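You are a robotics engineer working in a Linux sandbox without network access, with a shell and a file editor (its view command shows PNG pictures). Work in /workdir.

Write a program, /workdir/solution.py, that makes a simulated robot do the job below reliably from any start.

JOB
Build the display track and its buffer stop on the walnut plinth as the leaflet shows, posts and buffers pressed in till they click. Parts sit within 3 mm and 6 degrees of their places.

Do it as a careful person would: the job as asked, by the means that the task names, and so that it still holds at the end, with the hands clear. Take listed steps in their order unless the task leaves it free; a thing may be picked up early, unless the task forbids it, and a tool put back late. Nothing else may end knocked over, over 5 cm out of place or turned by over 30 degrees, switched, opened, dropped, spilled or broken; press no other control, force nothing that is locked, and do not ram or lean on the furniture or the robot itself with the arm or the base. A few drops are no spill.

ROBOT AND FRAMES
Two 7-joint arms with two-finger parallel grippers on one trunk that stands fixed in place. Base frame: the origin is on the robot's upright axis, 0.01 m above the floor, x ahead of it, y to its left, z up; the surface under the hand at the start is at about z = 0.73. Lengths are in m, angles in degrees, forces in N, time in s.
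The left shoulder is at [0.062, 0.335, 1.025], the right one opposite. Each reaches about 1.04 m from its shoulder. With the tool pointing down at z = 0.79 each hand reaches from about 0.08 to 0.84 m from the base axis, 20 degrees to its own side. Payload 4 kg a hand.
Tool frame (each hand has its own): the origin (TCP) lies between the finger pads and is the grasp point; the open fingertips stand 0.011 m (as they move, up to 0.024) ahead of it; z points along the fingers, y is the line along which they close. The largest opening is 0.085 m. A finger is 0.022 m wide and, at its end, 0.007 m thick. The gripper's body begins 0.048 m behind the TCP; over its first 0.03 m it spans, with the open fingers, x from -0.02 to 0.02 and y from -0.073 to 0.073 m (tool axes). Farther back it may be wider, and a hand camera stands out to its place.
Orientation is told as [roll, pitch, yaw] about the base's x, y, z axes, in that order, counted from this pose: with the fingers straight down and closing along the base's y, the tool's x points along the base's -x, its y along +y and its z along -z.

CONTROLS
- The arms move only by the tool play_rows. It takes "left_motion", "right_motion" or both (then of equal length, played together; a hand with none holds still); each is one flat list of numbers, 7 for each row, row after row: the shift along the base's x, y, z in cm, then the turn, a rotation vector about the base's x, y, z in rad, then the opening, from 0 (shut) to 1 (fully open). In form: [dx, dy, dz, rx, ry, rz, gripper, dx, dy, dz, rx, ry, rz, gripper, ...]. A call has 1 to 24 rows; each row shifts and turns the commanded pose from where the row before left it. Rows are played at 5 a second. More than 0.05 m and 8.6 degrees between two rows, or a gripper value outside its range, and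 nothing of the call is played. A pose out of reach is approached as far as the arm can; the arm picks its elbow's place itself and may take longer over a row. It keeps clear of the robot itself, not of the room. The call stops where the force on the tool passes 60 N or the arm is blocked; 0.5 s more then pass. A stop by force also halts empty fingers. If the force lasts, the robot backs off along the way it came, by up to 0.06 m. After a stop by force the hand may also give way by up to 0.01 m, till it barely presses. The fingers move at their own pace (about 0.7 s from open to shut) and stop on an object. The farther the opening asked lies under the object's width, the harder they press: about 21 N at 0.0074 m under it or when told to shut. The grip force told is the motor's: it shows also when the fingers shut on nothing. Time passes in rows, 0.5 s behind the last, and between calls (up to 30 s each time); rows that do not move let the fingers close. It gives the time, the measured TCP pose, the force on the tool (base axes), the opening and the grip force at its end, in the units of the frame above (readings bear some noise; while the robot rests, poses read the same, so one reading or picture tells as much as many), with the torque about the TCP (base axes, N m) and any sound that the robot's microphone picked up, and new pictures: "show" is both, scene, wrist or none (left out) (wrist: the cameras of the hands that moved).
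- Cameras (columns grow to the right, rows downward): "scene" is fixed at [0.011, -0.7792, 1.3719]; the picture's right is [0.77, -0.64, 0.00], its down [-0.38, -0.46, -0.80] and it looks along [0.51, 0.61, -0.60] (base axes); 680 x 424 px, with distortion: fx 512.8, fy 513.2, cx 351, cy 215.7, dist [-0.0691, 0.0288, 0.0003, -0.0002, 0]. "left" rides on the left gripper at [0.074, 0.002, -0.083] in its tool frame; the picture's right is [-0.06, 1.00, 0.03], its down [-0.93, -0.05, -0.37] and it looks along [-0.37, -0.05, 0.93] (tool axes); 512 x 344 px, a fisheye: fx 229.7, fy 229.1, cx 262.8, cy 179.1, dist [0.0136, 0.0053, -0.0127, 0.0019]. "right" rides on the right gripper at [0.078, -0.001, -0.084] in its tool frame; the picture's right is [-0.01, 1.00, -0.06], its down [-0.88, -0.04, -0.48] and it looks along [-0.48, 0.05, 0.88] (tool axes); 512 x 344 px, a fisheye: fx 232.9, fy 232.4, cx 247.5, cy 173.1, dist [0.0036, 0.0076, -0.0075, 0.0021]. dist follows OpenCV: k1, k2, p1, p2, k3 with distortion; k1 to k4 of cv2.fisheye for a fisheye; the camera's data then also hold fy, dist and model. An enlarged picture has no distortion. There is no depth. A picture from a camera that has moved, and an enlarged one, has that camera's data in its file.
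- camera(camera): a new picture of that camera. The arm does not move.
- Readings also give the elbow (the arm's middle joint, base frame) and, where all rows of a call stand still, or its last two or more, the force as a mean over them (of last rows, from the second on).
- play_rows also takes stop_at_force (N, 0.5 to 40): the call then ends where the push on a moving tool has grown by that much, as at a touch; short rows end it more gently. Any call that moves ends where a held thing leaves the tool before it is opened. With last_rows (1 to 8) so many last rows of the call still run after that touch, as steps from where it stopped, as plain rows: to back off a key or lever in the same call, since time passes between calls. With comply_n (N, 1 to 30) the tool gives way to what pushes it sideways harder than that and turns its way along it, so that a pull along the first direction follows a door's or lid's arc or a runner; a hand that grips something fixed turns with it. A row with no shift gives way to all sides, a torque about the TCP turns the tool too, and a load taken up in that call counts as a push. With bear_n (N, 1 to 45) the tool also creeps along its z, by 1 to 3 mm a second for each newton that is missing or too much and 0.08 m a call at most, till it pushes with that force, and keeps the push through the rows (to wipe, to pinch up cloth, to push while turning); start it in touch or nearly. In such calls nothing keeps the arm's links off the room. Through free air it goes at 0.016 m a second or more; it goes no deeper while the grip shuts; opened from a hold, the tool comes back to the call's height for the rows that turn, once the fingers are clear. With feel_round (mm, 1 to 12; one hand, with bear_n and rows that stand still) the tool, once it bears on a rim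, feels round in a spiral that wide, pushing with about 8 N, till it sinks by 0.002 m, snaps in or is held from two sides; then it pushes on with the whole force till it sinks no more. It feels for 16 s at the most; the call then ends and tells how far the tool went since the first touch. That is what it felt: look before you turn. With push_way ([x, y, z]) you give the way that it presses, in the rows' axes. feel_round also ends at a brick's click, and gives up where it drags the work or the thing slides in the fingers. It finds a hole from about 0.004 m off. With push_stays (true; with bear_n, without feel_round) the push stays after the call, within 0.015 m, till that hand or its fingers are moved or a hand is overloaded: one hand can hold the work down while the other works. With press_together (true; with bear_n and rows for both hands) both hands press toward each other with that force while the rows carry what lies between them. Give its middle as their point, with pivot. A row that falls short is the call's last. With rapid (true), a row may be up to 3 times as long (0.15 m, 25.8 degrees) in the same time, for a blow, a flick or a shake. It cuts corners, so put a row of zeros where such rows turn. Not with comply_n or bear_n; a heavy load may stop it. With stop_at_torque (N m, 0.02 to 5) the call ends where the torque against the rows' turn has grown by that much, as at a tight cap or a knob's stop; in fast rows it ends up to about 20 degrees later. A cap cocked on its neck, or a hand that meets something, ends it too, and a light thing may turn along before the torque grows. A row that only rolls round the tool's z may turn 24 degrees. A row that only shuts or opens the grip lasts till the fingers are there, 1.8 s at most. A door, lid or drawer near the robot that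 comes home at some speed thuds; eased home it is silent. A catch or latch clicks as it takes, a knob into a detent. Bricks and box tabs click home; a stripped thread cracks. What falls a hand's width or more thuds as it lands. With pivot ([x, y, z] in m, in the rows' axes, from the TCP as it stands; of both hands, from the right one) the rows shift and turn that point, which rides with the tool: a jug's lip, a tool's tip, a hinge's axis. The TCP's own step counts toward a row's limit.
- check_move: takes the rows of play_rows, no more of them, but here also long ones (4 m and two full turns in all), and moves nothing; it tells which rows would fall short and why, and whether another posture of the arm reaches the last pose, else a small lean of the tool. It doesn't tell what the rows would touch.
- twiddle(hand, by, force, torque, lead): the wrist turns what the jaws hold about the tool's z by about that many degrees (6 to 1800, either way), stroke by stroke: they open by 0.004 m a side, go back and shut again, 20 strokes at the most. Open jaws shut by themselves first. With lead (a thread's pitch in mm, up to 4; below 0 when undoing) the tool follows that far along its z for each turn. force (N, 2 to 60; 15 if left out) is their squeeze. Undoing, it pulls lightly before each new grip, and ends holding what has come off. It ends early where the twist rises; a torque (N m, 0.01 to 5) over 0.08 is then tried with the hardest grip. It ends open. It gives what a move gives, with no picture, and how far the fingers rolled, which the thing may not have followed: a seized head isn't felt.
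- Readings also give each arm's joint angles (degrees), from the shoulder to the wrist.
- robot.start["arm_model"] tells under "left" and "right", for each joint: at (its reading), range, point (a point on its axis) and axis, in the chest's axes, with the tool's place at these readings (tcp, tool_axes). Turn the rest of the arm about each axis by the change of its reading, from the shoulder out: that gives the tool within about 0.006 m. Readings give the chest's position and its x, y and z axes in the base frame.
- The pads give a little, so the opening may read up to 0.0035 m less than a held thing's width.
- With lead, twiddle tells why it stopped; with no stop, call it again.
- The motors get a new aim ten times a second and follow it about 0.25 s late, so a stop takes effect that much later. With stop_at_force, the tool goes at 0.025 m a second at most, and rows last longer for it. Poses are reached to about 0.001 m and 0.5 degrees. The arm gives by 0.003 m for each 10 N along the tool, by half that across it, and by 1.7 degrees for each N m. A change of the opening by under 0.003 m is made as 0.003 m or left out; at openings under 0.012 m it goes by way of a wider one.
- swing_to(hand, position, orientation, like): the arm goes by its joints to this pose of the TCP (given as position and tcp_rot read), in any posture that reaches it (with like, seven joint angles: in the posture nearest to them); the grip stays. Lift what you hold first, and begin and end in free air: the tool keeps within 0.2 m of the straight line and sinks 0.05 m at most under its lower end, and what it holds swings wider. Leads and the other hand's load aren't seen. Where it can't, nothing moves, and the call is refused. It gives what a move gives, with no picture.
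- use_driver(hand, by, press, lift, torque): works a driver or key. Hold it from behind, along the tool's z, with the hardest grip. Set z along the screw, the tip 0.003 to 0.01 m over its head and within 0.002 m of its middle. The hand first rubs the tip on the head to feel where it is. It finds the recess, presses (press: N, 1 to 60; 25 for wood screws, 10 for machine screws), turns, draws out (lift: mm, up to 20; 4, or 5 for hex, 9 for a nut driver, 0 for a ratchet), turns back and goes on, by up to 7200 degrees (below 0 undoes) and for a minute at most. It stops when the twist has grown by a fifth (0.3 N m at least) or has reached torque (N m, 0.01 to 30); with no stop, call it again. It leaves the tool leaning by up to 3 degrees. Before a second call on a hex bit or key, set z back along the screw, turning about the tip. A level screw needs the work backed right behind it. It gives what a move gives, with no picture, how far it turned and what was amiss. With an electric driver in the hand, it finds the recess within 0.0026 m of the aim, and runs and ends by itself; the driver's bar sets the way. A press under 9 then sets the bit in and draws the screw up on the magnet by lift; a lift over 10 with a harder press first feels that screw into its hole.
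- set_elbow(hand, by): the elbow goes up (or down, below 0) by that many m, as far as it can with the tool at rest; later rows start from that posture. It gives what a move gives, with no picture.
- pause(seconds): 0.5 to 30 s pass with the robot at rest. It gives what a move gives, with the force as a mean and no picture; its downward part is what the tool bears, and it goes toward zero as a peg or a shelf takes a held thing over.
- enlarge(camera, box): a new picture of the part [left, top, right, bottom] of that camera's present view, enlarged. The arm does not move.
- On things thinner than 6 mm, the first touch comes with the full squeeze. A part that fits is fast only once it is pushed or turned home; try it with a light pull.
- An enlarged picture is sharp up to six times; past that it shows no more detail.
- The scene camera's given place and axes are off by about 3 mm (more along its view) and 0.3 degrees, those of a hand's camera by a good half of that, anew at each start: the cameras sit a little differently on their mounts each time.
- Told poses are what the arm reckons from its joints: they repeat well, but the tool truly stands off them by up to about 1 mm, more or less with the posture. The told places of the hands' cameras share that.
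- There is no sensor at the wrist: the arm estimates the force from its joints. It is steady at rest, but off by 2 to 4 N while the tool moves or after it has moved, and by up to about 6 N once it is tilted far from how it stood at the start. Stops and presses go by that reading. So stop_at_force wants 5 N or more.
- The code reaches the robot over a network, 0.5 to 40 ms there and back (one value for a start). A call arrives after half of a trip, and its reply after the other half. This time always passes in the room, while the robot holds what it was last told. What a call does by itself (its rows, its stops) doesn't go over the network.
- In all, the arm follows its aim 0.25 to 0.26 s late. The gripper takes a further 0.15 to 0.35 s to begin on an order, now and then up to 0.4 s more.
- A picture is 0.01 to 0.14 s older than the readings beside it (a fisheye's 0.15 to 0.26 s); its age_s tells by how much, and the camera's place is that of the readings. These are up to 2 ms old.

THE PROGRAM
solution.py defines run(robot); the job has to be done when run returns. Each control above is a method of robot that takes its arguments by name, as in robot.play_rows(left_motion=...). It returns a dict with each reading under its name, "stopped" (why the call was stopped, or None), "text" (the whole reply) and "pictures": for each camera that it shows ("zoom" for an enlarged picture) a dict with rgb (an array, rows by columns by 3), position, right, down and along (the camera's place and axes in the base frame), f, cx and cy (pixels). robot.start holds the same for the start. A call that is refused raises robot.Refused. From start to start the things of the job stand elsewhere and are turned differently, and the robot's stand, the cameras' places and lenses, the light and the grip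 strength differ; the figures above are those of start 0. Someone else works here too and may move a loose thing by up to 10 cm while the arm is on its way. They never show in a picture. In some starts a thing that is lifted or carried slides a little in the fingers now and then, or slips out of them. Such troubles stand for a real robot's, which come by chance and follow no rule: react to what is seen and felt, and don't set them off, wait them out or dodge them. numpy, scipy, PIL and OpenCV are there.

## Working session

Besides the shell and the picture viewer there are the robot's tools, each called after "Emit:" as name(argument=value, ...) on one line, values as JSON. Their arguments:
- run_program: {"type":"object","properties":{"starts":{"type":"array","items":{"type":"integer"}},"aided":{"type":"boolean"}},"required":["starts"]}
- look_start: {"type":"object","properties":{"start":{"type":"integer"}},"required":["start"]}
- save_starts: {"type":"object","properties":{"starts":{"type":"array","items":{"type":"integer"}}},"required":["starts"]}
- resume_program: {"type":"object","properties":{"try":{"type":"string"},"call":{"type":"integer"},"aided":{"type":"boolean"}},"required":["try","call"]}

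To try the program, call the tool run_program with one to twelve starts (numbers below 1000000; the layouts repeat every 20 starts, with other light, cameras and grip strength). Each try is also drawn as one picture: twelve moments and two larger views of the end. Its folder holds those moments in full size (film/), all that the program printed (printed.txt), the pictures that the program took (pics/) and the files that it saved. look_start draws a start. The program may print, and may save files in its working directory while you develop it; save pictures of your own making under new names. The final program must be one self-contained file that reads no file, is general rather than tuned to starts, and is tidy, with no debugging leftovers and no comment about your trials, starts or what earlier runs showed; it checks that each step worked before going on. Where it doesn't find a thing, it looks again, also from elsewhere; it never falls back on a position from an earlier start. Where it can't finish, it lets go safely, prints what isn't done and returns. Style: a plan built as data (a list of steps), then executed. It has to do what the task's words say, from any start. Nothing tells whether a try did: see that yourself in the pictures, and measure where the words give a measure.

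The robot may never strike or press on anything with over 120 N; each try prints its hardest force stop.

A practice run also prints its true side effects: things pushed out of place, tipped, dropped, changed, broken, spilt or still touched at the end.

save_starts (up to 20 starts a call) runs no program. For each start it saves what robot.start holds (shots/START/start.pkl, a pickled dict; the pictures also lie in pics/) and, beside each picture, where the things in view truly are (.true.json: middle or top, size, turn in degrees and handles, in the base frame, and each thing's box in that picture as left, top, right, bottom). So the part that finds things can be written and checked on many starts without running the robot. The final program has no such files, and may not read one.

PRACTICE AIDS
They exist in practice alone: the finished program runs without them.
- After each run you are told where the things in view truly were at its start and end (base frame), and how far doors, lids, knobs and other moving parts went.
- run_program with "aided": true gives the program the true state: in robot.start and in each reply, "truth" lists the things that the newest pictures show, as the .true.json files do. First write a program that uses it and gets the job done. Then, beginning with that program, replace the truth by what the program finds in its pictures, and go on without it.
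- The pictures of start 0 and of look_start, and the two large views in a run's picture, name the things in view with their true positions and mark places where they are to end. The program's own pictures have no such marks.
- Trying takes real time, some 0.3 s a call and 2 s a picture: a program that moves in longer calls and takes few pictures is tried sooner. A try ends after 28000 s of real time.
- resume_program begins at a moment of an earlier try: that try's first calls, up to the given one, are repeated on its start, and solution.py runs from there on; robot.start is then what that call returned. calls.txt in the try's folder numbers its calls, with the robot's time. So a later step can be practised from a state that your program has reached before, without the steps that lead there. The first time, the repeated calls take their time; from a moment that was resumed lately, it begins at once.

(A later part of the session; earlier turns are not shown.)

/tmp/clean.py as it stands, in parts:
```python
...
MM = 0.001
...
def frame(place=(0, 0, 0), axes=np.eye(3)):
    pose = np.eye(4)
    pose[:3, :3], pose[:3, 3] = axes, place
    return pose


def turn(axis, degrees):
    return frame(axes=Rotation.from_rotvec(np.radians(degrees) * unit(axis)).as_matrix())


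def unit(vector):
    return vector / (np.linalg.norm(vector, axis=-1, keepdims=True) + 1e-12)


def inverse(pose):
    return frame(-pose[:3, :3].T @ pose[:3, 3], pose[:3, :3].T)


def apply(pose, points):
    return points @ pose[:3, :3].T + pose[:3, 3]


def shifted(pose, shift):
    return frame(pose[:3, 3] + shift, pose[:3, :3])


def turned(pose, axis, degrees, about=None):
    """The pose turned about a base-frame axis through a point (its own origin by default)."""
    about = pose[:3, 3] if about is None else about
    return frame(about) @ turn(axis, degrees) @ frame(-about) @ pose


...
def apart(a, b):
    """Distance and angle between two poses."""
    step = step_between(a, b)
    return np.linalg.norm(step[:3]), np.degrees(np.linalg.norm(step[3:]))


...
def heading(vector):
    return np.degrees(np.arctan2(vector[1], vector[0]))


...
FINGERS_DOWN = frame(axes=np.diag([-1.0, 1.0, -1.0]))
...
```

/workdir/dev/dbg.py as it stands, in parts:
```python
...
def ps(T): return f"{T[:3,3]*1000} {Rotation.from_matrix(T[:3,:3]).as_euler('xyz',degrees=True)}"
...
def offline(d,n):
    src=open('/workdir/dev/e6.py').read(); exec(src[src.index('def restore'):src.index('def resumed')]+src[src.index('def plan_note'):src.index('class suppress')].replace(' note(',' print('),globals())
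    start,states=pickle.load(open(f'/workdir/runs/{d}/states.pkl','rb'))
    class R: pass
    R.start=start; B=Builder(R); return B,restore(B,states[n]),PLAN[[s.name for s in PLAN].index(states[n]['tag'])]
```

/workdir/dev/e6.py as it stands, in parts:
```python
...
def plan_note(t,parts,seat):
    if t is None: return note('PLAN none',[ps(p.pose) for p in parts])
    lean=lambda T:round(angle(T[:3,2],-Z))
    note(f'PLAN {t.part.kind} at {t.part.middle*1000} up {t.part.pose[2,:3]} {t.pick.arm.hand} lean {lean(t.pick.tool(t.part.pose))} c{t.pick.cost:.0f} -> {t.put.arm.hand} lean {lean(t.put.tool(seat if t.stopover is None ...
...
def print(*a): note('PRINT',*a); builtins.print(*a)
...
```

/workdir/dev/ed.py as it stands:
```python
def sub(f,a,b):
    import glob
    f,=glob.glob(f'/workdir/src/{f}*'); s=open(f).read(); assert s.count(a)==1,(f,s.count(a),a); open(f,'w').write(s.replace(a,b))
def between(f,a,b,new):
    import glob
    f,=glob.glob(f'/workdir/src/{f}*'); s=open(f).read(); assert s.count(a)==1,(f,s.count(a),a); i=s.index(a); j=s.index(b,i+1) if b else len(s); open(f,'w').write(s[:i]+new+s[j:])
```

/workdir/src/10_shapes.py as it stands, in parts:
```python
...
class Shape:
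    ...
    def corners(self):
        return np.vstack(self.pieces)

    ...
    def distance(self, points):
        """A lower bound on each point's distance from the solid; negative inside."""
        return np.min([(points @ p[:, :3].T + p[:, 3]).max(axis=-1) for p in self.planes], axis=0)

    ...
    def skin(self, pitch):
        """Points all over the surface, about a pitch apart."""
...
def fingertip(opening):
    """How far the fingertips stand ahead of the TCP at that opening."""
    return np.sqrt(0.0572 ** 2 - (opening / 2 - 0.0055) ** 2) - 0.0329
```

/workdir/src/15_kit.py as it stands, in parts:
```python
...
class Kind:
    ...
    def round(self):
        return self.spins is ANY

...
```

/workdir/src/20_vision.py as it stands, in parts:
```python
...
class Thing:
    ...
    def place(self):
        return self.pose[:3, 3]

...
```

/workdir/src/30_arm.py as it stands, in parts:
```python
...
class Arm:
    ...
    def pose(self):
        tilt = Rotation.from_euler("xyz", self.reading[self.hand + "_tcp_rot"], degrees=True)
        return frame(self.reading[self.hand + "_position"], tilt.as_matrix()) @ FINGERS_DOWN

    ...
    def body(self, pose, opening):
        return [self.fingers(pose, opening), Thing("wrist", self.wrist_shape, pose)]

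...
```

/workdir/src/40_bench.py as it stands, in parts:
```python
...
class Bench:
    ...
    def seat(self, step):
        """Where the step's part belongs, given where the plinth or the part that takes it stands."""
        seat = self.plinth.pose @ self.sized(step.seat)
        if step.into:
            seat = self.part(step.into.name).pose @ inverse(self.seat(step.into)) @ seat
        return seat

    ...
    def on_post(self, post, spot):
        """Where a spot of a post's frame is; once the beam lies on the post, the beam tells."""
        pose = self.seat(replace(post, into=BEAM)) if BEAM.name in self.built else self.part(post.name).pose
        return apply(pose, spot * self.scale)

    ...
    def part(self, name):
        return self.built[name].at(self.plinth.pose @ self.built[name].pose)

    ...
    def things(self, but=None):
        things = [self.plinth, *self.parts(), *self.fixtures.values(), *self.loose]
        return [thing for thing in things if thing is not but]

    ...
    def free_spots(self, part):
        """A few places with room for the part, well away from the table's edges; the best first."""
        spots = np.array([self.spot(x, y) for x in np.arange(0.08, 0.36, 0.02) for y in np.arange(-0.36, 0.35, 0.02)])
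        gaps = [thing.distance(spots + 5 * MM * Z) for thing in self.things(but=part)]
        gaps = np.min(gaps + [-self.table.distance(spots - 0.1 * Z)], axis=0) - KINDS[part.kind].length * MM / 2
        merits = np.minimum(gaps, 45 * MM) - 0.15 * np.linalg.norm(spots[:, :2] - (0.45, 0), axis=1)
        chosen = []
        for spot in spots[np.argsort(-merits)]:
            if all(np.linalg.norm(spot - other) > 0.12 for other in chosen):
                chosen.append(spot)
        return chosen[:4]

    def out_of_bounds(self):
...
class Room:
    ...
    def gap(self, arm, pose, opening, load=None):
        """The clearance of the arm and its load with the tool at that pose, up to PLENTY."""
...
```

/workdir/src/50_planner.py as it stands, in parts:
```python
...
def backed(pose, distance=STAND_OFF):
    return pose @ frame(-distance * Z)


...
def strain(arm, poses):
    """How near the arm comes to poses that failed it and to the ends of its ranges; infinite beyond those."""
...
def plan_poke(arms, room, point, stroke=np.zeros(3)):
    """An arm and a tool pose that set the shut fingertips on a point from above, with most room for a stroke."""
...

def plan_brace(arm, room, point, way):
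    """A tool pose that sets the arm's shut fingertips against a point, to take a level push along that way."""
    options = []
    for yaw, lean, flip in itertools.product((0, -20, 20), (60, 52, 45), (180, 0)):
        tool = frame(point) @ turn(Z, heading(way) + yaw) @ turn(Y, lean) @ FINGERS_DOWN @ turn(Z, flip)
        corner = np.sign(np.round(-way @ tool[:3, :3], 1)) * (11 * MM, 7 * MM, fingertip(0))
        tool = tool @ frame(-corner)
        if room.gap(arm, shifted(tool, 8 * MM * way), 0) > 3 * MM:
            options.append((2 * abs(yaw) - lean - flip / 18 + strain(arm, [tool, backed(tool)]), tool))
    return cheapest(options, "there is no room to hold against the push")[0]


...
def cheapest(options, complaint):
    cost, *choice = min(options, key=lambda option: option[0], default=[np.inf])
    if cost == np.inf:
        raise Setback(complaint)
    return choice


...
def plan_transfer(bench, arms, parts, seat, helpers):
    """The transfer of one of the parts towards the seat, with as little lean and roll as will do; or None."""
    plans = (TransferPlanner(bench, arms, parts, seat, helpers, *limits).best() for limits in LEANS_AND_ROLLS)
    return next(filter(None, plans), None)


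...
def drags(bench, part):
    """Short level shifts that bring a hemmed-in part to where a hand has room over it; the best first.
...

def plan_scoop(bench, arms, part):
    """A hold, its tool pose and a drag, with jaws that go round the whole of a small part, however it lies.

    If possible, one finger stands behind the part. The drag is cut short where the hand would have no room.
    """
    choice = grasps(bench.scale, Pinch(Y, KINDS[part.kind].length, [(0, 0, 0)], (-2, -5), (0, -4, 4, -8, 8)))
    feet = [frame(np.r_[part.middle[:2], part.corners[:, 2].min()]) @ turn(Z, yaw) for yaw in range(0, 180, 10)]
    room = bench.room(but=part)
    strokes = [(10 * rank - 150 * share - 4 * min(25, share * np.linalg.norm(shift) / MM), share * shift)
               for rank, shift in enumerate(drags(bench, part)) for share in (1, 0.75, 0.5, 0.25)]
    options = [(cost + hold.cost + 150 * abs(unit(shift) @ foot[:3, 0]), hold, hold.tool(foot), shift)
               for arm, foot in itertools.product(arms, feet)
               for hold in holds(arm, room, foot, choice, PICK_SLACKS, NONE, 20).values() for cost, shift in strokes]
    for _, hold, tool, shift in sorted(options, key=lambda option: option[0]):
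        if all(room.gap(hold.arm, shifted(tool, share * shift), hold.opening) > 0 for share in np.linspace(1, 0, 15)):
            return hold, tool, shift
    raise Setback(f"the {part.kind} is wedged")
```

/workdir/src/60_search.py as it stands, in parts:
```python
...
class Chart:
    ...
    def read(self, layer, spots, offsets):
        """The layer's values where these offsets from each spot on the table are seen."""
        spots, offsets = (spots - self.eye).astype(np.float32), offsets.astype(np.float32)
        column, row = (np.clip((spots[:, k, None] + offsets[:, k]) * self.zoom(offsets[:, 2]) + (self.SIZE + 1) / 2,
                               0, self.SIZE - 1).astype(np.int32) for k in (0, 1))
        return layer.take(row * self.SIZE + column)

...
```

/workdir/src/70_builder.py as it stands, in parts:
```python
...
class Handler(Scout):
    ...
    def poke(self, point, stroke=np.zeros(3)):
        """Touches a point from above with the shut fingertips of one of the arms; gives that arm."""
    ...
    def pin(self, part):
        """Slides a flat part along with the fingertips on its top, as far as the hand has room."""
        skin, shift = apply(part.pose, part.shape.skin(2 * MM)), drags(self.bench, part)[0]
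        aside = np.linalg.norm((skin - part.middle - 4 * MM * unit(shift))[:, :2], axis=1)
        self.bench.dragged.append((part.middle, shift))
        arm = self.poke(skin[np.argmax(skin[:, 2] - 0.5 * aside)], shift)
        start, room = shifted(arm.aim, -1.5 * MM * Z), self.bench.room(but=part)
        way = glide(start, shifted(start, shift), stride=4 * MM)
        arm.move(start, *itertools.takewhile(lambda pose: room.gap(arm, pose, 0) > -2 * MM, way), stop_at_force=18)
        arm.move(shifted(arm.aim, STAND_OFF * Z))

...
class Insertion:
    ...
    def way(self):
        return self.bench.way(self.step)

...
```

```bash
cd /workdir && sed -n 1,140p src/50_planner.py; sed -n 170,325p src/50_planner.py
```

```text
# --------------------------------------------------------------------------
# Planning: routes, grasps and handovers
# --------------------------------------------------------------------------

STAND_OFF = 45 * MM
PICK_SLACKS, PUT_SLACKS = (14, 9, 5), (7,)
EASY_LEAN = 47
LEANS_AND_ROLLS = [(EASY_LEAN, (0,)), (EASY_LEAN, (0, -6, 6, -13, 13)), (70, (0, -13, 13))]
DETOURS = [(0, 0), (0, 35), (0, 60), (50, 40), (0, 90), (90, 90), (170, 90), (60, 180), (200, 200)]


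def glide(start, end, long_way=False, stride=15 * MM, twist=6):
    """Poses from start to end; the tool leans the short way and rolls either way."""
    axis, lean = np.cross(start[:3, 2], end[:3, 2]), angle(start[:3, 2], end[:3, 2])
    roll = heading(turned(start, axis, lean)[:3, :3].T @ end[:3, 0])
    roll -= np.copysign(360, roll) * long_way
    shift = end[:3, 3] - start[:3, 3]
    count = int(max(np.linalg.norm(shift) / stride, np.hypot(lean, roll) / twist)) + 1
    return [shifted(turned(start, axis, lean * t) @ turn(Z, roll * t), shift * t)
            for t in np.arange(1, count + 1) / count]


def followable(arm, poses):
    """Whether the arm can pass through the poses without winding its wrist past the end of its range."""
    rolls = arm.joints[6:]
    for pose in poses:
        options = arm.linkage.postures(pose)[:, 6]
        rolls = options[np.any(np.abs(options[:, None] - rolls) < 90, axis=1)]
        if not len(rolls):
            return False
    return True


def routes(arm, room, goal):
    """Free ways to the goal as lists of poses: first those well within the joints' ranges, the direct ones first."""
    start, opening = arm.aim, arm.width
    margin = min(15 * MM, *(room.gap(arm, pose, opening, arm.load) - 2 * MM for pose in (start, goal)))
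    for easy, (back, up), long_way in itertools.product((True, False), DETOURS, (False, True)):
        first, last = (shifted(pose, np.array([-back, 0, up]) * MM) for pose in (start, goal))
        for via, pose in ((first, start), (last, goal)):
            via[0, 3] = max(via[0, 3], min(pose[0, 3], 0.3))
            via[2, 3] = max(pose[2, 3], min(start[2, 3], goal[2, 3]) + up * MM)
        legs = [(start, first, False), (first, last, long_way), (last, goal, False)]
        legs = [leg for leg in legs if leg[2] or not np.allclose(leg[0], leg[1])]
        if (followable(arm, [pose for leg in legs for pose in glide(*leg, 80 * MM, 25)]) == easy
                and all(room.gap(arm, pose, opening, arm.load) > margin for leg in legs for pose in glide(*leg))):
            yield [pose for leg in legs for pose in (leg[0], *glide(*leg, 34 * MM, 7.5))][1:] or [goal]


def backed(pose, distance=STAND_OFF):
    return pose @ frame(-distance * Z)


@dataclass(eq=False)
class Grasp:
    """The tool's pose in a part's frame, the width between the pads, and how awkward a hold it is."""
    tool: np.ndarray
    width: float
    cost: float


@lru_cache(maxsize=None)
def grasps(scale, *pinches):
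    found = []
    for rank, pinch in enumerate(pinches):
        forward = -Z if pinch.axis is not Z else -X
        base = frame(axes=np.column_stack([np.cross(pinch.axis, forward), pinch.axis, forward]))
        choices = pinch.spots, pinch.offsets, range(0, 360, 15), (0, 180), pinch.bites
        for spot, offset, pitch, flip, bite in itertools.product(*choices):
            tool = frame(np.array(spot) * scale * MM) @ base @ turn(Y, pitch) @ frame(offset * MM * X) @ turn(Z, flip)
            width = pinch.width * scale * MM
            off_centre = np.linalg.norm(np.subtract(spot, pinch.spots[0])) + abs(offset)
            cost = 40 * rank + 0.5 * off_centre + 2.5 * (pinch.bites[0] - bite)
            aside, _, ahead = apply(inverse(tool), np.reshape(pinch.flank, (-1, 3)) * scale * MM).T / MM
            if not pinch.flank or np.sum((np.abs(aside) < 10) & (ahead < bite * scale - 2)) >= 3:
                found.append(Grasp(backed(tool, fingertip(width) - bite * scale * MM), width, cost))
    return found


@dataclass(eq=False)
class Hold:
    """An arm with a grasp on a part, which is taken as spun about its axis, and how far the jaws may open."""
    arm: Arm
    grasp: Grasp
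    spin: np.ndarray
    opening: float
    cost: float

    def tool(self, pose):
        return pose @ self.spin @ self.grasp.tool

    def twins(self, spins):
        """The same hold, told for each of the spins that leave the part unchanged."""
        return [replace(self, grasp=replace(self.grasp, tool=turn(Z, spin) @ self.grasp.tool),
                        spin=self.spin @ turn(Z, -spin)) for spin in spins]


def strain(arm, poses):
    """How near the arm comes to poses that failed it and to the ends of its ranges; infinite beyond those."""
    postures = [arm.linkage.postures(pose) for pose in poses]
    if not all(map(len, postures)) or np.ptp([joints[0, 6] for joints in postures]) > 90:
        return np.inf
    stretch = max(map(arm.linkage.stretch, poses))
    snags = sum(np.all(np.less(apart(poses[0], snag), (60 * MM, 12))) for snag in arm.snags)
    return (40 * snags + 300 * max(0, stretch - 0.95) + 0.3 * max(0, abs(postures[0][0, 6]) - 140)
            + 3 * (len(ELBOWS) - min(map(len, postures))) + 30 * max(0, -arm.side * poses[0][1, 3]))


def holds(arm, room, pose, choice, slacks, spins, most_lean, rolls=(0,)):
    """The ways in which the arm can reach a part at that pose; the best for each grasp of the choice.

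    Jaws that come in rolled tip the part by that much as they shut.
    """
    best = {}
    spins, rolls = [turn(Z, spin) for spin in spins], [turn(X, roll) for roll in rolls]
    for roll, grasp, spin in itertools.product(rolls, choice, spins):
        if roll is not rolls[0]:
            tips = backed(grasp.tool, -fingertip(grasp.width))
            spin = spin @ tips @ roll @ inverse(tips)
        tool = pose @ spin @ grasp.tool
        if -tool[2, 2] < np.cos(np.radians(most_lean)) or abs(tool[2, 1]) > most_lean / 150:
            continue
        cost = grasp.cost + 0.4 * angle(tool[:3, 2], -Z) + (20 if roll is rolls[0] else 100) * abs(tool[2, 1])
        if grasp in best and best[grasp].cost <= cost or arm.linkage.stretch(tool) > 0.99:
            continue
        for slack in slacks:
            opening = grasp.width + slack * MM
            if room.gap(arm, tool, opening) > 1.2 * MM:
                cost += 1.5 * (slacks[0] - slack) + strain(arm, [tool, backed(tool), shifted(tool, STAND_OFF * Z)])
                clear = min(room.gap(arm, backed(tool, d), opening) - d / 15 for d in (15 * MM, STAND_OFF)) > 0
                if clear and cost < (best[grasp].cost if grasp in best else np.inf):
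                    best[grasp] = Hold(arm, grasp, spin, opening, cost)
                break
    return best


def camera_first(options):
    """Of some holds, those with the camera on the side of the part's peg, where it sees the hole; if there are any."""
    return {grasp: hold for grasp, hold in options.items() if grasp.tool[2, 0] < 0} or options

        tool = tool @ frame(-corner)
        if room.gap(arm, shifted(tool, 8 * MM * way), 0) > 3 * MM:
            options.append((2 * abs(yaw) - lean - flip / 18 + strain(arm, [tool, backed(tool)]), tool))
    return cheapest(options, "there is no room to hold against the push")[0]


def plan_vantage(arms, room, target, offset):
    """An arm and a tool pose from which its camera sees the target, from about that offset."""
    options = []
    for arm, pull, yaw in itertools.product(arms, (0, 0.06, 0.12, 0.2), range(0, 360, 30)):
        eye = target + offset + pull * unit((np.array([0.35, 0.3 * arm.side, 0]) - target - offset) * (1, 1, 0))
        tool = turn(Z, yaw) @ FINGERS_DOWN
        sight = tool[:3, :3] @ (Z - 0.15 * X)
        tool = turned(tool, np.cross(sight, target - eye), angle(sight, target - eye))
        tool = shifted(tool, eye - apply(tool, arm.camera[:3, 3]))
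        cost = 300 * pull + strain(arm, [tool]) + 0.05 * apart(arm.pose, tool)[1] + 20 * apart(arm.pose, tool)[0]
        if cost < min([np.inf] + [option[0] for option in options]) and room.gap(arm, tool, FULL_OPENING) > 15 * MM:
            options.append((cost, arm, tool))
    return cheapest(options, "no hand can look there")


def within_reach(arm, room, wish, target):
    """A free pose that the arm reaches, from which the target looks much as from the wished one."""
    across = np.cross(Z, arm.linkage.shoulder - target)
    poses = [(lean + 0.4 * abs(roll), turned(wish @ turn(Z, roll), across, lean, target))
             for lean, roll in itertools.product(range(0, 50, 8), (0, -20, 20))]
    return cheapest([(cost + strain(arm, [pose]), pose) for cost, pose in poses
                     if room.gap(arm, pose, FULL_OPENING) > 18 * MM], "the hand cannot get there")[0]


def cheapest(options, complaint):
    cost, *choice = min(options, key=lambda option: option[0], default=[np.inf])
    if cost == np.inf:
        raise Setback(complaint)
    return choice


def leave_room(giver, taker):
    """Whether two holds leave each other room on one part."""
    giving = Room(giver.arm.body(giver.grasp.tool, giver.grasp.width + 12 * MM))
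    return all(giving.gap_to(apply(piece.pose, piece.shape.skin(10 * MM)), 9 * MM, 8 * MM) > 8 * MM
               for back in (0, 20 * MM, STAND_OFF)
               for piece in taker.arm.body(backed(taker.grasp.tool, back), taker.grasp.width + 16 * MM))


def meeting(room, part, giver, taker, place):
    """A pose at that place for a part that passes from one hold to the other, or None."""
    first, second = giver.grasp.tool[:3, 2], taker.grasp.tool[:3, 2]
    left, up = unit(second - first) * giver.arm.side, -unit(first + second)
    level = frame(axes=np.array([np.cross(left, up), left, up])) @ frame(-part.at(frame()).middle)
    options = []
    for yaw, pitch in itertools.product((0, -20, 20, -40, 40), (0, -25, 25, -55, 55, -85, 85)):
        pose = frame(place) @ turn(Z, yaw) @ turn(Y, pitch) @ level
        tools = [(hold.arm, pose @ hold.grasp.tool) for hold in (giver, taker)]
        cost = 0.2 * (abs(yaw) + abs(pitch)) + sum(strain(arm, [tool, backed(tool)]) for arm, tool in tools)
        gaps = (room.gap(arm, tool, 40 * MM, part.at(inverse(tool) @ pose)) for arm, tool in tools)
        if cost < 35 and all(gap > 12 * MM for gap in gaps):
            options.append((cost, pose))
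    return min(options, key=lambda option: option[0])[1] if options else None


@dataclass
class Transfer:
    """A part is picked with one hold and put with another, or with the same.

    It is handed over at the meeting pose, if there is one. It goes to its seat,
    or first to a stopover on the table, where it can be taken anew.
    """
    part: Thing
    pick: Hold
    put: Hold
    meeting: np.ndarray = None
    stopover: np.ndarray = None

    def __lt__(self, other):
        return self.pick.cost + self.put.cost < other.pick.cost + other.put.cost


class TransferPlanner:
    """Finds how one of some like parts can get to a seat. Helpers, arms with their tool poses, will be busy there."""

    def __init__(self, bench, arms, parts, seat, helpers, most_lean, rolls):
        self.bench, self.arms, self.parts, self.rolls = bench, arms, parts, rolls
        self.holds = partial(holds, spins=KINDS[parts[0].kind].spins, most_lean=most_lean)
        self.every = grasps(bench.scale, *KINDS[parts[0].kind].pinches)
        self.room = bench.room(but=parts[0] if len(parts) == 1 else None)
        crowded = Room(self.room.things + [piece for arm, tool in helpers.items() for piece in arm.body(tool, 0)])
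        self.puts = {arm: self.holds(arm, crowded, seat, self.every, PUT_SLACKS) for arm in arms if arm not in helpers}
        if helpers:
            self.puts = {arm: camera_first(puts) for arm, puts in self.puts.items()}

    def picks(self, arm, choice):
        return [(part, pick) for part in self.parts for pick in
                self.holds(arm, self.bench.room(but=part), part.pose, choice, PICK_SLACKS, rolls=self.rolls).values()]

    def best(self):
        direct = [Transfer(part, pick, puts[pick.grasp]) for arm, puts in self.puts.items()
                  for part, pick in self.picks(arm, puts)]
        if direct:
            return min(direct)
        picks = [option for arm in self.arms for option in self.picks(arm, self.every)]
        return self.handed_over(picks) or self.by_stopover(picks)

    def handed_over(self, picks):
        picks = [(part, twin) for part, pick in picks for twin in pick.twins(KINDS[part.kind].spins)]
        puts = [put for puts in self.puts.values() for put in puts.values()]
        if not picks or not puts or KINDS[self.parts[0].kind].round:
            return None
        first, second = np.array([pick.grasp.tool for _, pick in picks]), np.array([put.grasp.tool for put in puts])
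        cosines, distances = first[:, :3, 2] @ second[:, :3, 2].T, cdist(first[:, :3, 3], second[:, :3, 3])
        fitting = np.argwhere((cosines < 0.57) & (cosines > -0.88) & (distances > 40 * MM))
        pairs = sorted(Transfer(*picks[i], puts[j]) for i, j in fitting if picks[i][1].arm is not puts[j].arm)
        pairs = list(itertools.islice((pair for pair in thinned(pairs, 8000) if leave_room(pair.pick, pair.put)), 16))
        spots = [self.bench.spot(0.15, -self.bench.plinth.place[1]), *self.bench.free_spots(self.parts[0])[:2]]
        places = [spot + height * Z for spot in spots for height in (0.075, 0.1)] + [spot + 0.15 * Z for spot in spots]
        for place, pair in itertools.product(places, pairs):
            pair.meeting = meeting(self.room, pair.part, pair.pick, pair.put, place)
            if pair.meeting is not None:
                return pair
        return None

    def by_stopover(self, picks):
        """Sets a part down where it can go straight on to its seat or, failing that, where it lies free."""
        if not picks:
            return None
        part = min(picks, key=lambda option: option[1].cost)[0]
        picks = {arm: {pick.grasp: pick for other, pick in picks if other is part and pick.arm is arm}
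                 for arm in self.arms}
        room, fallback = self.bench.room(but=part), None
        for spot, up, yaw in itertools.product(self.bench.free_spots(part), KINDS[part.kind].ups, range(0, 360, 45)):
            pose = frame(spot + 6 * MM * Z) @ turn(Z, yaw) @ resting(part.shape, up)
            if room.gap_to(apply(pose, part.shape.skin(4 * MM))) < 5 * MM:
                continue
            transfers = [Transfer(part, picks[arm][grasp], put, stopover=pose) for arm in self.arms
                         for grasp, put in self.holds(arm, room, pose, picks[arm], PICK_SLACKS[:1]).items()]
            if transfers and any(self.holds(arm, room, shifted(pose, -6 * MM * Z), puts, PICK_SLACKS[:1])
                                 for arm, puts in self.puts.items()):
                return min(transfers)
            fallback = fallback or min(transfers, default=None)
        return fallback if fallback and apart(fallback.stopover, part.pose)[0] > 40 * MM else None


def plan_transfer(bench, arms, parts, seat, helpers):
    """The transfer of one of the parts towards the seat, with as little lean and roll as will do; or None."""
    plans = (TransferPlanner(bench, arms, parts, seat, helpers, *limits).best() for limits in LEANS_AND_ROLLS)
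    return next(filter(None, plans), None)


def plan_unloading(bench, arm):
    """A pose for the arm's load at a free spot: on one of its faces if the hand has room, or else as it hangs."""
    held, room, options = arm.carried(arm.pose)[0], bench.room(), []
    ups = [(0, held.pose[:3, :3] @ up) for up in KINDS[held.kind].ups] + [(40, Z), (40, -arm.pose[:3, 2])]
    spots = enumerate(bench.free_spots(held))
    for (rank, spot), (cost, up), yaw in itertools.product(spots, ups, range(-150, 181, 30)):
        part = held.at(turned(turned(held.pose, np.cross(up, Z), angle(up, Z)), Z, yaw))
        pose = shifted(part.pose, spot - np.r_[part.middle[:2], part.corners[:, 2].min()])
```

```bash
cd /workdir; grep -n "def leaflet_shape" -A16 src/*.py | cut -d- -f3-; grep -n "def finger_shape" -B12 -A40 src/*.py | cut -d- -f3- | head -90; ls runs/075_start171/*.pkl; grep -n "STEP" runs/075_start171/trace.txt | head -8
```

```text
src/10_shapes.py:220:def leaflet_shape(scale):
    """The leaning board and its stand; the origin is the middle of its foot, x points behind it."""
    shape = Shape(scale, 4).line((0, -200, 3), (0, 200, 3))
    for y in (-200, 200):
        shape.line((0, y, 3), (134, y, 253))
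    return shape.solid([(x, y, z) for x, z in ((0, 0), (0, 3), (142, 268), (184, 0)) for y in (-200, 200)])


def wrist_shape(camera):
    """The gripper's body, the wrist and both cameras on it, with room to spare."""
    shape = Shape().lathe([(50, -365), (50, -190), (43, -150), (43, -95)])
    shape.block((-60, -28), (-23, 23), (-126, -77)).block((30, 85), (-50, 50), (-175, -128))
    x, y, z = camera / MM
    return shape.block((35, x + 28), (y - 21, y + 21), (z - 45, z + 9))


@lru_cache(maxsize=None)
    return shape.solid([(x, y, z) for x, z in ((0, 0), (0, 3), (142, 268), (184, 0)) for y in (-200, 200)])


def wrist_shape(camera):
    """The gripper's body, the wrist and both cameras on it, with room to spare."""
    shape = Shape().lathe([(50, -365), (50, -190), (43, -150), (43, -95)])
    shape.block((-60, -28), (-23, 23), (-126, -77)).block((30, 85), (-50, 50), (-175, -128))
    x, y, z = camera / MM
    return shape.block((35, x + 28), (y - 21, y + 21), (z - 45, z + 9))


@lru_cache(maxsize=None)
src/10_shapes.py:237:def finger_shape(opening):
    """The palm, the fingers and their links in the tool frame, at an opening in whole mm."""
    shape, gap, tip = Shape(), opening / 2, fingertip(opening * MM) / MM
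    knuckle = 64 + min(10, 0.17 * opening)
    shape.solid([(x, y * side, z) for x in (-23, 23) for y, z in ((25, -46), (46, -80), (46, -96)) for side in (-1, 1)])
    for side in (-1, 1):
        shape.block((-11, 11), (side * gap, side * (gap + 7)), (tip - 38, tip))
        shape.block((-8, 8), (side * (gap + 6), side * (gap + 13.5)), (tip - 42, tip - 6))
        shape.solid([(x, side * y, z) for x in (-18, 18) for y, z in
                     ((gap + 1, tip - 38), (gap + 13, tip - 38), (7, -84), (19, -84))])
        shape.solid([(x, side * y, z) for x in (-15, 15) for y, z in
                     ((gap + 10, tip - 39), (gap + 30, tip - 45), (knuckle, tip - 89), (knuckle, tip - 97), (30, -84))])
    return shape


def fingertip(opening):
    """How far the fingertips stand ahead of the TCP at that opening."""
    return np.sqrt(0.0572 ** 2 - (opening / 2 - 0.0055) ** 2) - 0.0329


runs/075_start171/seen.pkl
runs/075_start171/states.pkl
68:STEP sleeper 1 call 80 state 0 cpu 35 rss 305 missing {}
107:STEP sleeper 2 call 111 state 2 cpu 46 rss 305 missing {}
137:STEP sleeper 3 call 133 state 3 cpu 50 rss 305 missing {}
163:STEP sleeper 4 call 152 state 4 cpu 54 rss 305 missing {}
189:STEP sleeper 5 call 171 state 5 cpu 57 rss 305 missing {}
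215:STEP sleeper 6 call 190 state 6 cpu 60 rss 305 missing {}
240:STEP sleeper 6 call 213 state 7 cpu 62 rss 305 missing {'sleeper': 1}
269:STEP rail 1 call 237 state 9 cpu 65 rss 305 missing {}
```

```bash
cd /workdir && cat > /tmp/t211.py <<'X'
exec(open('dev/dbg.py').read())
B,b,step=offline('075_start171',6)
print(b.scale,b.height)
for t in b.things(): print(t.kind,ps(t.pose),t.middle*1000)
s=[p for p in b.loose if p.kind=='sleeper'][0]
L=b.fixtures['leaflet']
print(L.corners*1000)
P=s.pose.copy()
P=turned(P,Z,-4-heading(P[:3,0]) if abs(((heading(P[:3,0])+4+90)%180)-90)<45 else 86-heading(P[:3,0]))
print(s.shape.corners.min(0)*1000,s.shape.corners.max(0)*1000)
X
python3 /tmp/t211.py
```

```text
1.0700641801542052 0.7409226218695071
plinth [508.07 -52.66 761.56] [ -0.11  -0.16 -99.37] [508.04 -52.69 750.86]
sleeper [532.46  95.16 764.68] [-0.16  0.11 -9.37] [532.46  95.16 764.68]
sleeper [524.8   48.7  764.81] [-0.16  0.11 -9.37] [524.8   48.7  764.81]
sleeper [517.13   2.25 764.94] [-0.16  0.11 -9.37] [517.13   2.25 764.94]
sleeper [509.47 -44.21 765.07] [-0.16  0.11 -9.37] [509.47 -44.21 765.07]
sleeper [501.81 -90.66 765.2 ] [-0.16  0.11 -9.37] [501.81 -90.66 765.2 ]
leaflet [613.95 -67.34 740.9 ] [ -0.    -0.   -11.17] [706.23 -85.55 877.92]
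rest [383.89 -11.67 754.3 ] [ 0.02 -0.24 78.9 ] [383.89 -11.65 747.88]
holder [ 473.29 -326.03  759.15] [  0.08   0.24 -93.52] [ 473.3  -325.99  750.59]
rail [403.6  -15.82 757.62] [-0.01 -0.25 78.92] [403.6  -15.82 757.62]
rail [312.7  -66.88 750.42] [ 0.27  0.81 76.46] [312.7  -66.88 750.42]
buffer [ 391.  -257.   748.8] [ -0.03 -78.94  11.02] [ 386.62 -257.85  749.67]
buffer [ 332.43 -221.77  748.86] [  0.02 -78.76  68.86] [ 330.82 -225.93  749.75]
post [ 445.44 -294.37  759.14] [-0.06 -0.07 86.54] [ 445.41 -294.4   789.64]
post [ 505.11 -297.98  759.06] [-0.06 -0.11 86.45] [ 505.07 -298.04  789.55]
beam [ 318.34 -380.56  748.91] [  90.2    -0.35 -133.06] [ 318.34 -380.56  748.91]
lantern [ 423.86 -439.17  750.58] [  0.12   0.35 -59.99] [ 423.87 -439.23  760.74]
sleeper [723.4  185.16 749.5 ] [  0.92   0.38 175.63] [723.4  185.16 749.5 ]
[[ 574.33 -267.96  740.91]
 [ 653.56  133.29  740.89]
 [ 574.33 -267.96  743.98]
 [ 653.56  133.29  743.96]
 [ 716.76 -296.07 1014.95]
 [ 795.99  105.18 1014.93]
 [ 758.91 -304.41  740.92]
 [ 838.14   96.84  740.9 ]]
[-59.92  -8.56  -8.56] [59.92  8.56  8.56]
```

```bash
cd /workdir && cat > /tmp/t211.py <<'X'
exec(open('dev/dbg.py').read())
B,b,step=offline('075_start171',6)
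s=[p for p in b.loose if p.kind=='sleeper'][0]
L=b.fixtures['leaflet']
s.pose=frame((.708,.139,s.place[2]))@turn(Z,176)
print('gap to leaflet',L.distance(s.corners)*1000)
t0=time.time(); t=plan_transfer(b,B.arms,[s],b.seat(step),{}); print(time.time()-t0); plan_note(t,[s],b.seat(step))
d=drags(b,s); print(np.array(d)*1000)
room=b.room()
for along in (-50,-25,0,25,50):
    point=apply(s.pose,np.array([along,0,8.5])*MM)
    n=0; res=[]
    for arm, yaw, lean in itertools.product(B.arms, range(0, 360, 15), (0, -15, 15, -30, 30)):
        tip = np.array([11 * MM * np.sign(lean), 0, fingertip(0)])
        tool = frame(point) @ turn(Z, yaw) @ turn(Y, -lean) @ FINGERS_DOWN @ frame(-tip)
        g=room.gap(arm,shifted(tool,5*MM*Z),0)
        res.append((round(g*1000,1),arm.hand,yaw,lean,strain(arm,[tool,backed(tool)]) if g>0 else None))
    print(along,point*1000,sorted(res,key=lambda r:-r[0])[:6])
X
python3 /tmp/t211.py
```

```text
gap to leaflet [32.12 32.12 15.13 15.13 17.16 17.16  6.09  9.   32.12 32.12 15.13 15.13 30.01 30.01 13.02 13.02 28.89 28.89 11.9  11.9  20.4  20.39  3.41  3.41 19.27 19.27  2.29  2.29
 17.16 17.16  6.09 12.03]
22.44552969932556
PLAN none ['[708.  139.  749.5] [  0.   0. 176.]']
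[[-66.19  22.79   0.  ]
 [-79.81   5.58   0.  ]
 [-58.03  39.14   0.  ]
 [-39.36  45.28   0.  ]
 [-26.3   53.93   0.  ]
 [ -9.54  49.08   0.  ]
 [  4.19  59.85   0.  ]
 [ 19.53  56.73   0.  ]
 [ 36.35  53.89   0.  ]]
-50 [757.88 135.51 758.  ] [(np.float64(2.9), 'left', 255, 30, inf), (np.float64(2.9), 'right', 255, 30, inf), (np.float64(2.3), 'left', 270, 30, np.float64(1.10920230315813)), (np.float64(2.3), 'right', 270, 30, inf), (np.float64(-0.2), 'left', 60, -15, None), (np.float64(-0.2), 'left', 240, 15, None)]
-25 [732.94 137.26 758.  ] [(np.float64(-0.2), 'left', 75, -30, None), (np.float64(-0.2), 'left', 255, 30, None), (np.float64(-0.2), 'right', 75, -30, None), (np.float64(-0.2), 'right', 255, 30, None), (np.float64(-0.5), 'left', 45, -30, None), (np.float64(-0.5), 'left', 225, 30, None)]
0 [708. 139. 758.] [(np.float64(-2.6), 'left', 135, -30, None), (np.float64(-2.6), 'left', 315, 30, None), (np.float64(-2.6), 'right', 135, -30, None), (np.float64(-2.6), 'right', 315, 30, None), (np.float64(-2.9), 'left', 120, -30, None), (np.float64(-2.9), 'left', 300, 30, None)]
25 [683.06 140.74 758.  ] [(np.float64(-0.9), 'left', 180, -30, None), (np.float64(-0.9), 'right', 180, -30, None), (np.float64(-1.2), 'left', 0, 30, None), (np.float64(-1.2), 'right', 0, 30, None), (np.float64(-1.3), 'left', 165, -30, None), (np.float64(-1.3), 'left', 345, 30, None)]
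50 [658.12 142.49 758.  ] [(np.float64(2.5), 'left', 45, 15, 0.0), (np.float64(2.5), 'right', 45, 15, np.float64(21.04020971932006)), (np.float64(2.3), 'left', 240, 30, 0.0), (np.float64(2.3), 'left', 285, 0, np.float64(1.9489257988868813)), (np.float64(2.3), 'right', 240, 30, inf), (np.float64(2.3), 'right', 285, 0, inf)]
```

```bash
cd /workdir && cat > /tmp/t211.py <<'X'
exec(open('dev/dbg.py').read())
B,b,step=offline('075_start171',6)
s=[p for p in b.loose if p.kind=='sleeper'][0]
L=b.fixtures['leaflet']
s.pose=frame((.708,.139,s.place[2]))@turn(Z,176)
room=b.room()
point=apply(s.pose,np.array([0,0,8.5])*MM)
print(L.distance(point[None])*1000)
arm=B.arms[0]
for yaw, lean in itertools.product((75,255), (0, -15, 15, -30, 30,-45,45)):
    tip = np.array([11 * MM * np.sign(lean), 0, fingertip(0)])
    tool = frame(point) @ turn(Z, yaw) @ turn(Y, -lean) @ FINGERS_DOWN @ frame(-tip)
    tool=shifted(tool,5*MM*Z)
    f,w=arm.body(tool,0)
    out=[]
    for nm,pts in (('f',apply(tool,f.shape.skin(4*MM))),('w',apply(tool,w.shape.skin(10*MM)))):
        ds=[(t.distance(pts).min(),t.kind,apply(inverse(tool),pts[t.distance(pts).argmin()])*1000) for t in room.things]
        m=min(ds,key=lambda d:d[0]); out.append((nm,round(m[0]*1000,1),m[1],m[2]))
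    print(yaw,lean,tool[:3,2],out)
X
python3 /tmp/t211.py
```

```text
[16.15]
75 0 [ 0.  0. -1.] [('f', np.float64(-9.9), 'leaflet', array([ 23., -46., -96.])), ('w', np.float64(-8.6), 'leaflet', array([ 35.  , -23.13, -75.06]))]
75 -15 [-0.07 -0.25 -0.97] [('f', np.float64(-5.5), 'leaflet', array([11.  , -7.  , 24.03])), ('w', np.float64(-4.1), 'leaflet', array([ 35.  , -23.13, -75.06]))]
75 15 [ 0.07  0.25 -0.97] [('f', np.float64(-26.6), 'leaflet', array([ 23.  , -46.  , -84.92])), ('w', np.float64(-16.9), 'leaflet', array([105.44, -23.13, -75.06]))]
75 -30 [-0.13 -0.48 -0.87] [('f', np.float64(-3.3), 'leaflet', array([11.  , -7.  , 24.03])), ('w', np.float64(2.4), 'leaflet', array([ 66.3 , -23.13, -75.06]))]
75 30 [ 0.13  0.48 -0.87] [('f', np.float64(-40.0), 'leaflet', array([ 15.  , -64.  , -72.97])), ('w', np.float64(-31.5), 'leaflet', array([105.44, -23.13, -75.06]))]
75 -45 [-0.18 -0.68 -0.71] [('f', np.float64(0.2), 'leaflet', array([11.  , -7.  , 24.03])), ('w', np.float64(12.3), 'leaflet', array([ 97.61, -23.13, -75.06]))]
75 45 [ 0.18  0.68 -0.71] [('f', np.float64(-58.1), 'leaflet', array([ 15.  , -64.  , -72.97])), ('w', np.float64(-45.6), 'leaflet', array([  85.,  -50., -128.]))]
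255 0 [ 0.  0. -1.] [('f', np.float64(-9.9), 'leaflet', array([-23.,  46., -96.])), ('w', np.float64(-8.0), 'leaflet', array([-28.,  23., -77.]))]
255 -15 [ 0.07  0.25 -0.97] [('f', np.float64(-26.2), 'leaflet', array([-23.  ,  46.  , -83.43])), ('w', np.float64(-16.7), 'leaflet', array([-12.34,  40.55, -95.  ]))]
255 15 [-0.07 -0.25 -0.97] [('f', np.float64(-5.5), 'leaflet', array([-11.  ,   7.  ,  24.03])), ('w', np.float64(-3.9), 'leaflet', array([-38.67,  23.  , -77.  ]))]
255 -30 [ 0.13  0.48 -0.87] [('f', np.float64(-40.9), 'leaflet', array([-15.  ,  53.8 , -76.28])), ('w', np.float64(-22.1), 'leaflet', array([-60.,  23., -77.]))]
255 30 [-0.13 -0.48 -0.87] [('f', np.float64(-3.3), 'leaflet', array([-11.  ,   7.  ,  24.03])), ('w', np.float64(3.7), 'leaflet', array([-60.,  23., -77.]))]
255 -45 [ 0.18  0.68 -0.71] [('f', np.float64(-58.5), 'leaflet', array([-15.  ,  64.  , -71.97])), ('w', np.float64(-33.7), 'leaflet', array([-60.,  23., -77.]))]
255 45 [-0.18 -0.68 -0.71] [('f', np.float64(0.2), 'leaflet', array([-11.  ,   7.  ,  24.03])), ('w', np.float64(25.4), 'table', array([105.44, -23.13, -75.06]))]
```

```bash
cd /workdir && grep -n "poke" src/*.py; sed -n 372,400p src/50_planner.py; cat dev/ed.py; grep -n "class Kind" -A75 src/15_kit.py | cut -c1-150; ls runs/*/states.pkl | awk -F/ '{print $2}' | tail -50 | tr '\n' ' '
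```

```text
src/50_planner.py:150:def plan_poke(arms, room, point, stroke=np.zeros(3)):
src/70_builder.py:106:    def poke(self, point, stroke=np.zeros(3)):
src/70_builder.py:108:        arm, tool = plan_poke(self.arms, self.bench.room(), point, stroke)
src/70_builder.py:124:        arm = self.poke(skin[np.argmax(skin[:, 2] - 0.5 * aside)], shift)
src/70_builder.py:382:        arm = self.poke(self.bench.on_post(post, spot))
    options = [(cost + hold.cost + 150 * abs(unit(shift) @ foot[:3, 0]), hold, hold.tool(foot), shift)
               for arm, foot in itertools.product(arms, feet)
               for hold in holds(arm, room, foot, choice, PICK_SLACKS, NONE, 20).values() for cost, shift in strokes]
    for _, hold, tool, shift in sorted(options, key=lambda option: option[0]):
        if all(room.gap(hold.arm, shifted(tool, share * shift), hold.opening) > 0 for share in np.linspace(1, 0, 15)):
            return hold, tool, shift
    raise Setback(f"the {part.kind} is wedged")


def sub(f,a,b):
    import glob
    f,=glob.glob(f'/workdir/src/{f}*'); s=open(f).read(); assert s.count(a)==1,(f,s.count(a),a); open(f,'w').write(s.replace(a,b))
def between(f,a,b,new):
    import glob
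    f,=glob.glob(f'/workdir/src/{f}*'); s=open(f).read(); assert s.count(a)==1,(f,s.count(a),a); i=s.index(a); j=s.index(b,i+1) if b else len(s); open(f,'w').write(s[:i]+new+s[j:])
21:class Kind:
22-    """A kind of thing, that many mm long. It can rest with any of its ups on top.
23-
24-    It is the same after each of its spins about its own z, and looks much the same from above after its turns.
25-    """
26-    shape: object
27-    length: float
28-    ups: list
29-    spins: tuple
30-    turns: tuple
31-    pinches: list = ()
32-
33-    @property
34-    def round(self):
35-        return self.spins is ANY
36-
37-    def doubt(self, rise, tilt):
38-        """How uncertain a first sighting is, along the thing, across it and upward."""
39-        swing = min(12, 500 / self.length)
40-        return spread(np.array([3 + self.length / 40, 3.5, rise]), np.array([tilt, min(tilt, swing), swing]))
41-
42-
43-def along(xs, z):
44-    return [(x, 0, z) for x in xs]
45-
46-
47-def on_axis(zs):
48-    return [(0, 0, z) for z in zs]
49-
50-
51-POST_BY_ITS_BACK = Pinch(Y, 12, [(11.5, 0, 46)], (6, 2))
52-RAIL_BY_ITS_HEAD = Pinch(Y, 8, along((0, 22, 44), 0), (5, 0, -2, -5))
53-NONE, HALF, QUARTER, ANY = (tuple(range(0, 360, step)) for step in (360, 180, 90, 30))
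54-KINDS = {
55-    "plinth": Kind(plinth_shape, 340, [Z], NONE, HALF),
56-    "holder": Kind(holder_shape, 130, [Z], NONE, QUARTER),
57-    "post": Kind(post_shape, 75, [Y, -Y, X], NONE, ANY,
58-                 [Pinch(Y, 12, [(-2, 0, 44), (-4, 0, 14)], (12, 6)),
59-                  Pinch(X, 48, [(0, 0, 6)], (3,))]),
60-    "beam": Kind(beam_shape, 132, [Y, -Y, Z, -Z], NONE, HALF,
61-                 [Pinch(Y, 14, along((0, -14, 14, -28, 28), 0), (8, 4, 0)),
62-                  Pinch(Z, 22, along((0, -22, 22, -36, 36), 0), (4.5, 2, -1))]),
63-    "sleeper": Kind(sleeper_shape, 112, [Z, Y, -Y, -Z], HALF, NONE,
64-                    [Pinch(Y, 16, along((0, 14, 28, 44), 0), (5, 1, -2, -4)),
65-                     Pinch(Z, 16, along((0, 16, 46), 0), (5, 2))]),
66-    "rest": Kind(rest_shape, 120, [Z], HALF, NONE),
67-    "rail": Kind(rail_shape, 264, [Z, Y, -Y], HALF, NONE,
68-                 [RAIL_BY_ITS_HEAD, Pinch(Z, 18, along((0, 30, 44), 0), (2,))]),
69-    "lantern": Kind(lantern_shape, 37, [Z, X], ANY, ANY,
70-                    [Pinch(Y, 14, on_axis((12, 17, 6)), (9, 4.5, 2.5, 0, -4), flank=on_axis(range(20))),
71-                     Pinch(Z, 37, [(0, 0, 9.5)], (4.5, 2), (0, -6, 6))]),
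72-    "buffer": Kind(buffer_shape, 26, [unit(X + 0.2 * Z), -Z], ANY, ANY,
73-                   [Pinch(Y, 20, [(0, 0, 14.5)], (6.5, 4.5, 2.5), (0, 5.5, 7)),
74-                    Pinch(Z, 26.5, [(0, 0, 4.25)], (6, 4, 2.5), (0, -6, 6)),
75-                    Pinch(Y, 15, [(0, 0, -1)], (6, 4))]),
76-}
77-
78-# Where the kit's own stands keep parts, in mm.
79-SLOTS = {
80-    "post": ("holder", [frame((-28, y, 0)) for y in (-28, 28)]),
81-    "rail": ("rest", [frame((0, y, 3)) for y in (-19, 19)]),
82-}
83-STANDS = [stand for stand, _ in SLOTS.values()]
84-
85-# Colours against the table's, as logarithms: brightness, red to green, green to blue; then their scatter.
86-TINTS = {
87-    "table": ((0, 0, 0), (0.2, 0.04, 0.05)),
88-    "trim": ((0.1, 0.22, 0.25), (0.3, 0.09, 0.11)),
89-    "plinth": ((-0.3, 0.29, 0.19), (0.35, 0.08, 0.08)),
90-    "holder": ((0.05, 0.2, 0.32), (0.3, 0.08, 0.09)),
91-    "rest": ((0.05, 0.2, 0.3), (0.3, 0.08, 0.09)),
92-    "sleeper": ((0.15, 0.2, 0.17), (0.3, 0.07, 0.06)),
93-    "rail": ((-0.5, 0.08, 0.04), (0.28, 0.05, 0.06)),
94-    "post": ((0.1, 0.12, 0.2), (0.3, 0.06, 0.07)),
95-    "beam": ((-0.3, 0.7, 0.2), (0.3, 0.17, 0.16)),
96-    "buffer": ((-0.8, 0.07, 0.04), (0.35, 0.06, 0.07)),
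066_start153 066_start154 066_start155 066_start156 066_start157 066_start158 066_start159 069_start154 070_start157 070_start160 070_start161 070_start162 070_start163 070_start164 070_start165 070_start166 071_start165 072_start165 073_start166 074_start162 075_start167 075_start168 075_start169 075_start170 075_start171 075_start172 075_start173 075_start174 076_start174 077_start175 077_start176 077_start177 077_start178 077_start179 077_start180 077_start181 077_start182 078_start183 078_start184 078_start185 078_start186 078_start187 078_start188 078_start189 078_start190 080_start190 083_start205 083_start225 083_start245 085_start205 
```

```bash
cd /workdir && grep -n "def thinned" -B3 -A8 src/*.py | cut -d- -f3-; sed -n 376,395p src/70_builder.py; cat > /tmp/e.py <<'X'
exec(open('/workdir/dev/ed.py').read())
between('50','def plan_poke','def plan_brace','''def plan_poke(arms, room, points, stroke=np.zeros(3)):
    """An arm and a tool pose that set the shut fingertips on one of some points, with most room for a stroke.

    The earlier a point is listed, the better it is.
    """
    options, shifts = [], 5 * MM * Z + np.linspace(0, stroke, 1 + 8 * stroke.any())
    choices = enumerate(points), arms, range(0, 360, 15), (0, -15, 15, -30, 30, -45, 45)
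    for (rank, point), arm, yaw, lean in itertools.product(*choices):
        tip = np.array([11 * MM * np.sign(lean), 0, fingertip(0)])
        tool = frame(point) @ turn(Z, yaw) @ turn(Y, -lean) @ FINGERS_DOWN @ frame(-tip)
        distance, degrees = apart(arm.pose, tool)
        cost = 25 * rank ** 0.3 + abs(lean) + 100 * (abs(lean) > 30) + 0.02 * degrees + 20 * distance
        if all(cost < option[0] for option in options):
            free = list(itertools.takewhile(lambda shift: room.gap(arm, shifted(tool, shift), 0) > 3.5 * MM, shifts))
            if free:
                options.append((cost + 6 * (len(shifts) - len(free)) + strain(arm, [tool, backed(tool)]), arm, tool))
    return cheapest(options, "no hand can reach there")


''')
sub('50','def plan_scoop','''def pin_points(part, shift):
    """Points on a flat part's top by which it can be dragged: its middle first, then those that lead the way."""
    skin = apply(part.pose, part.shape.skin(2 * MM))
    goals = [part.middle + 4 * MM * unit(shift),
             *sorted(0.3 * part.middle + 0.7 * part.corners, key=lambda goal: -goal @ shift)]
    return spaced(skin[np.argmax(skin[:, 2] - 0.5 * cdist(np.array(goals)[:, :2], skin[:, :2]), axis=1)], 8 * MM)


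def plan_scoop''')
sub('40','''        chosen = []
        for spot in spots[np.argsort(-merits)]:
            if all(np.linalg.norm(spot - other) > 0.12 for other in chosen):
                chosen.append(spot)
        return chosen[:4]
''','''        return spaced(spots[np.argsort(-merits)], 0.12)[:4]
''')
sub('70','''    def poke(self, point, stroke=np.zeros(3)):
        """Touches a point from above with the shut fingertips of one of the arms; gives that arm."""
        arm, tool = plan_poke(self.arms, self.bench.room(), point, stroke)''','''    def poke(self, points, stroke=np.zeros(3)):
        """Touches one of some points from above with the shut fingertips of one of the arms; gives that arm."""
        arm, tool = plan_poke(self.arms, self.bench.room(), points, stroke)''')
sub('70','''        skin, shift = apply(part.pose, part.shape.skin(2 * MM)), drags(self.bench, part)[0]
        aside = np.linalg.norm((skin - part.middle - 4 * MM * unit(shift))[:, :2], axis=1)
        self.bench.dragged.append((part.middle, shift))
        arm = self.poke(skin[np.argmax(skin[:, 2] - 0.5 * aside)], shift)''','''        shift = drags(self.bench, part)[0]
        self.bench.dragged.append((part.middle, shift))
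        arm = self.poke(pin_points(part, shift), shift)''')
sub('70','self.poke(self.bench.on_post(post, spot))','self.poke([self.bench.on_post(post, spot)])')
X
python3 /tmp/e.py; grep -n "chosen\|> gap\|for other in" src/*.py
```

```text
    return np.vstack([points + side * margin for side in (X, -X, Y, -Y)])


src/00_head.py:108:def thinned(rows, count):
    return np.asarray(rows)[np.linspace(0, len(rows) - 1, min(count, len(rows))).astype(int)]


FINGERS_DOWN = frame(axes=np.diag([-1.0, 1.0, -1.0]))


                return self.let_go(arm, hold.opening)
            insertion.go_to(insertion.depth + 3 * MM, 5 * MM)
        raise Setback(f"the {step.kind} does not go into its seat")

    def press(self, post, spot=POST_TOP, force=FIRM, slant=0.0):
        """Presses a post home with the shut fingertips on that spot, straight down or slanting away from the track."""
        arm = self.poke(self.bench.on_post(post, spot))
        bear(arm, unit(slant * self.bench.seat(post)[:3, 0] - Z), force, arm.pose[:3, 3], post.depth * MM)
        arm.move(shifted(arm.aim, 30 * MM * Z))

    def squeeze(self, buffer):
        """Presses a buffer home between both hands' fingertips, on its head and on the back of the beam.

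        Half in, it droops and would jam, so its head is first raised under a light push.
        """
        bench, way, (helper,) = self.bench, self.bench.way(buffer), self.helpers(buffer)
        arm, head = self.other(helper), apply(bench.part(buffer.name).pose, BUFFER_TOP * bench.scale)
        droop = np.clip(bench.seat(buffer)[2, 3] - head[2], MM, 2.5 * MM)
        head[2] = bench.seat(buffer)[2, 3] - droop
        self.park(arm)
src/20_vision.py:198:        distinct = all(np.abs(rates @ (guesses[k] - other)).max() > blur / 2 for other in kept)
src/40_bench.py:35:            gaps = np.min([other.distance(apply(thing.pose, points)) for other in others], axis=0)
src/40_bench.py:45:        self.loose = [other for other in self.loose if other is not part]
src/60_search.py:80:        for other in TINTS.keys() & {thing.kind for thing in known}:
src/60_search.py:106:        chosen = []
src/60_search.py:107:        while found and len(chosen) < count:
src/60_search.py:110:            chosen.append((thing, merit))
src/60_search.py:113:        return chosen
```

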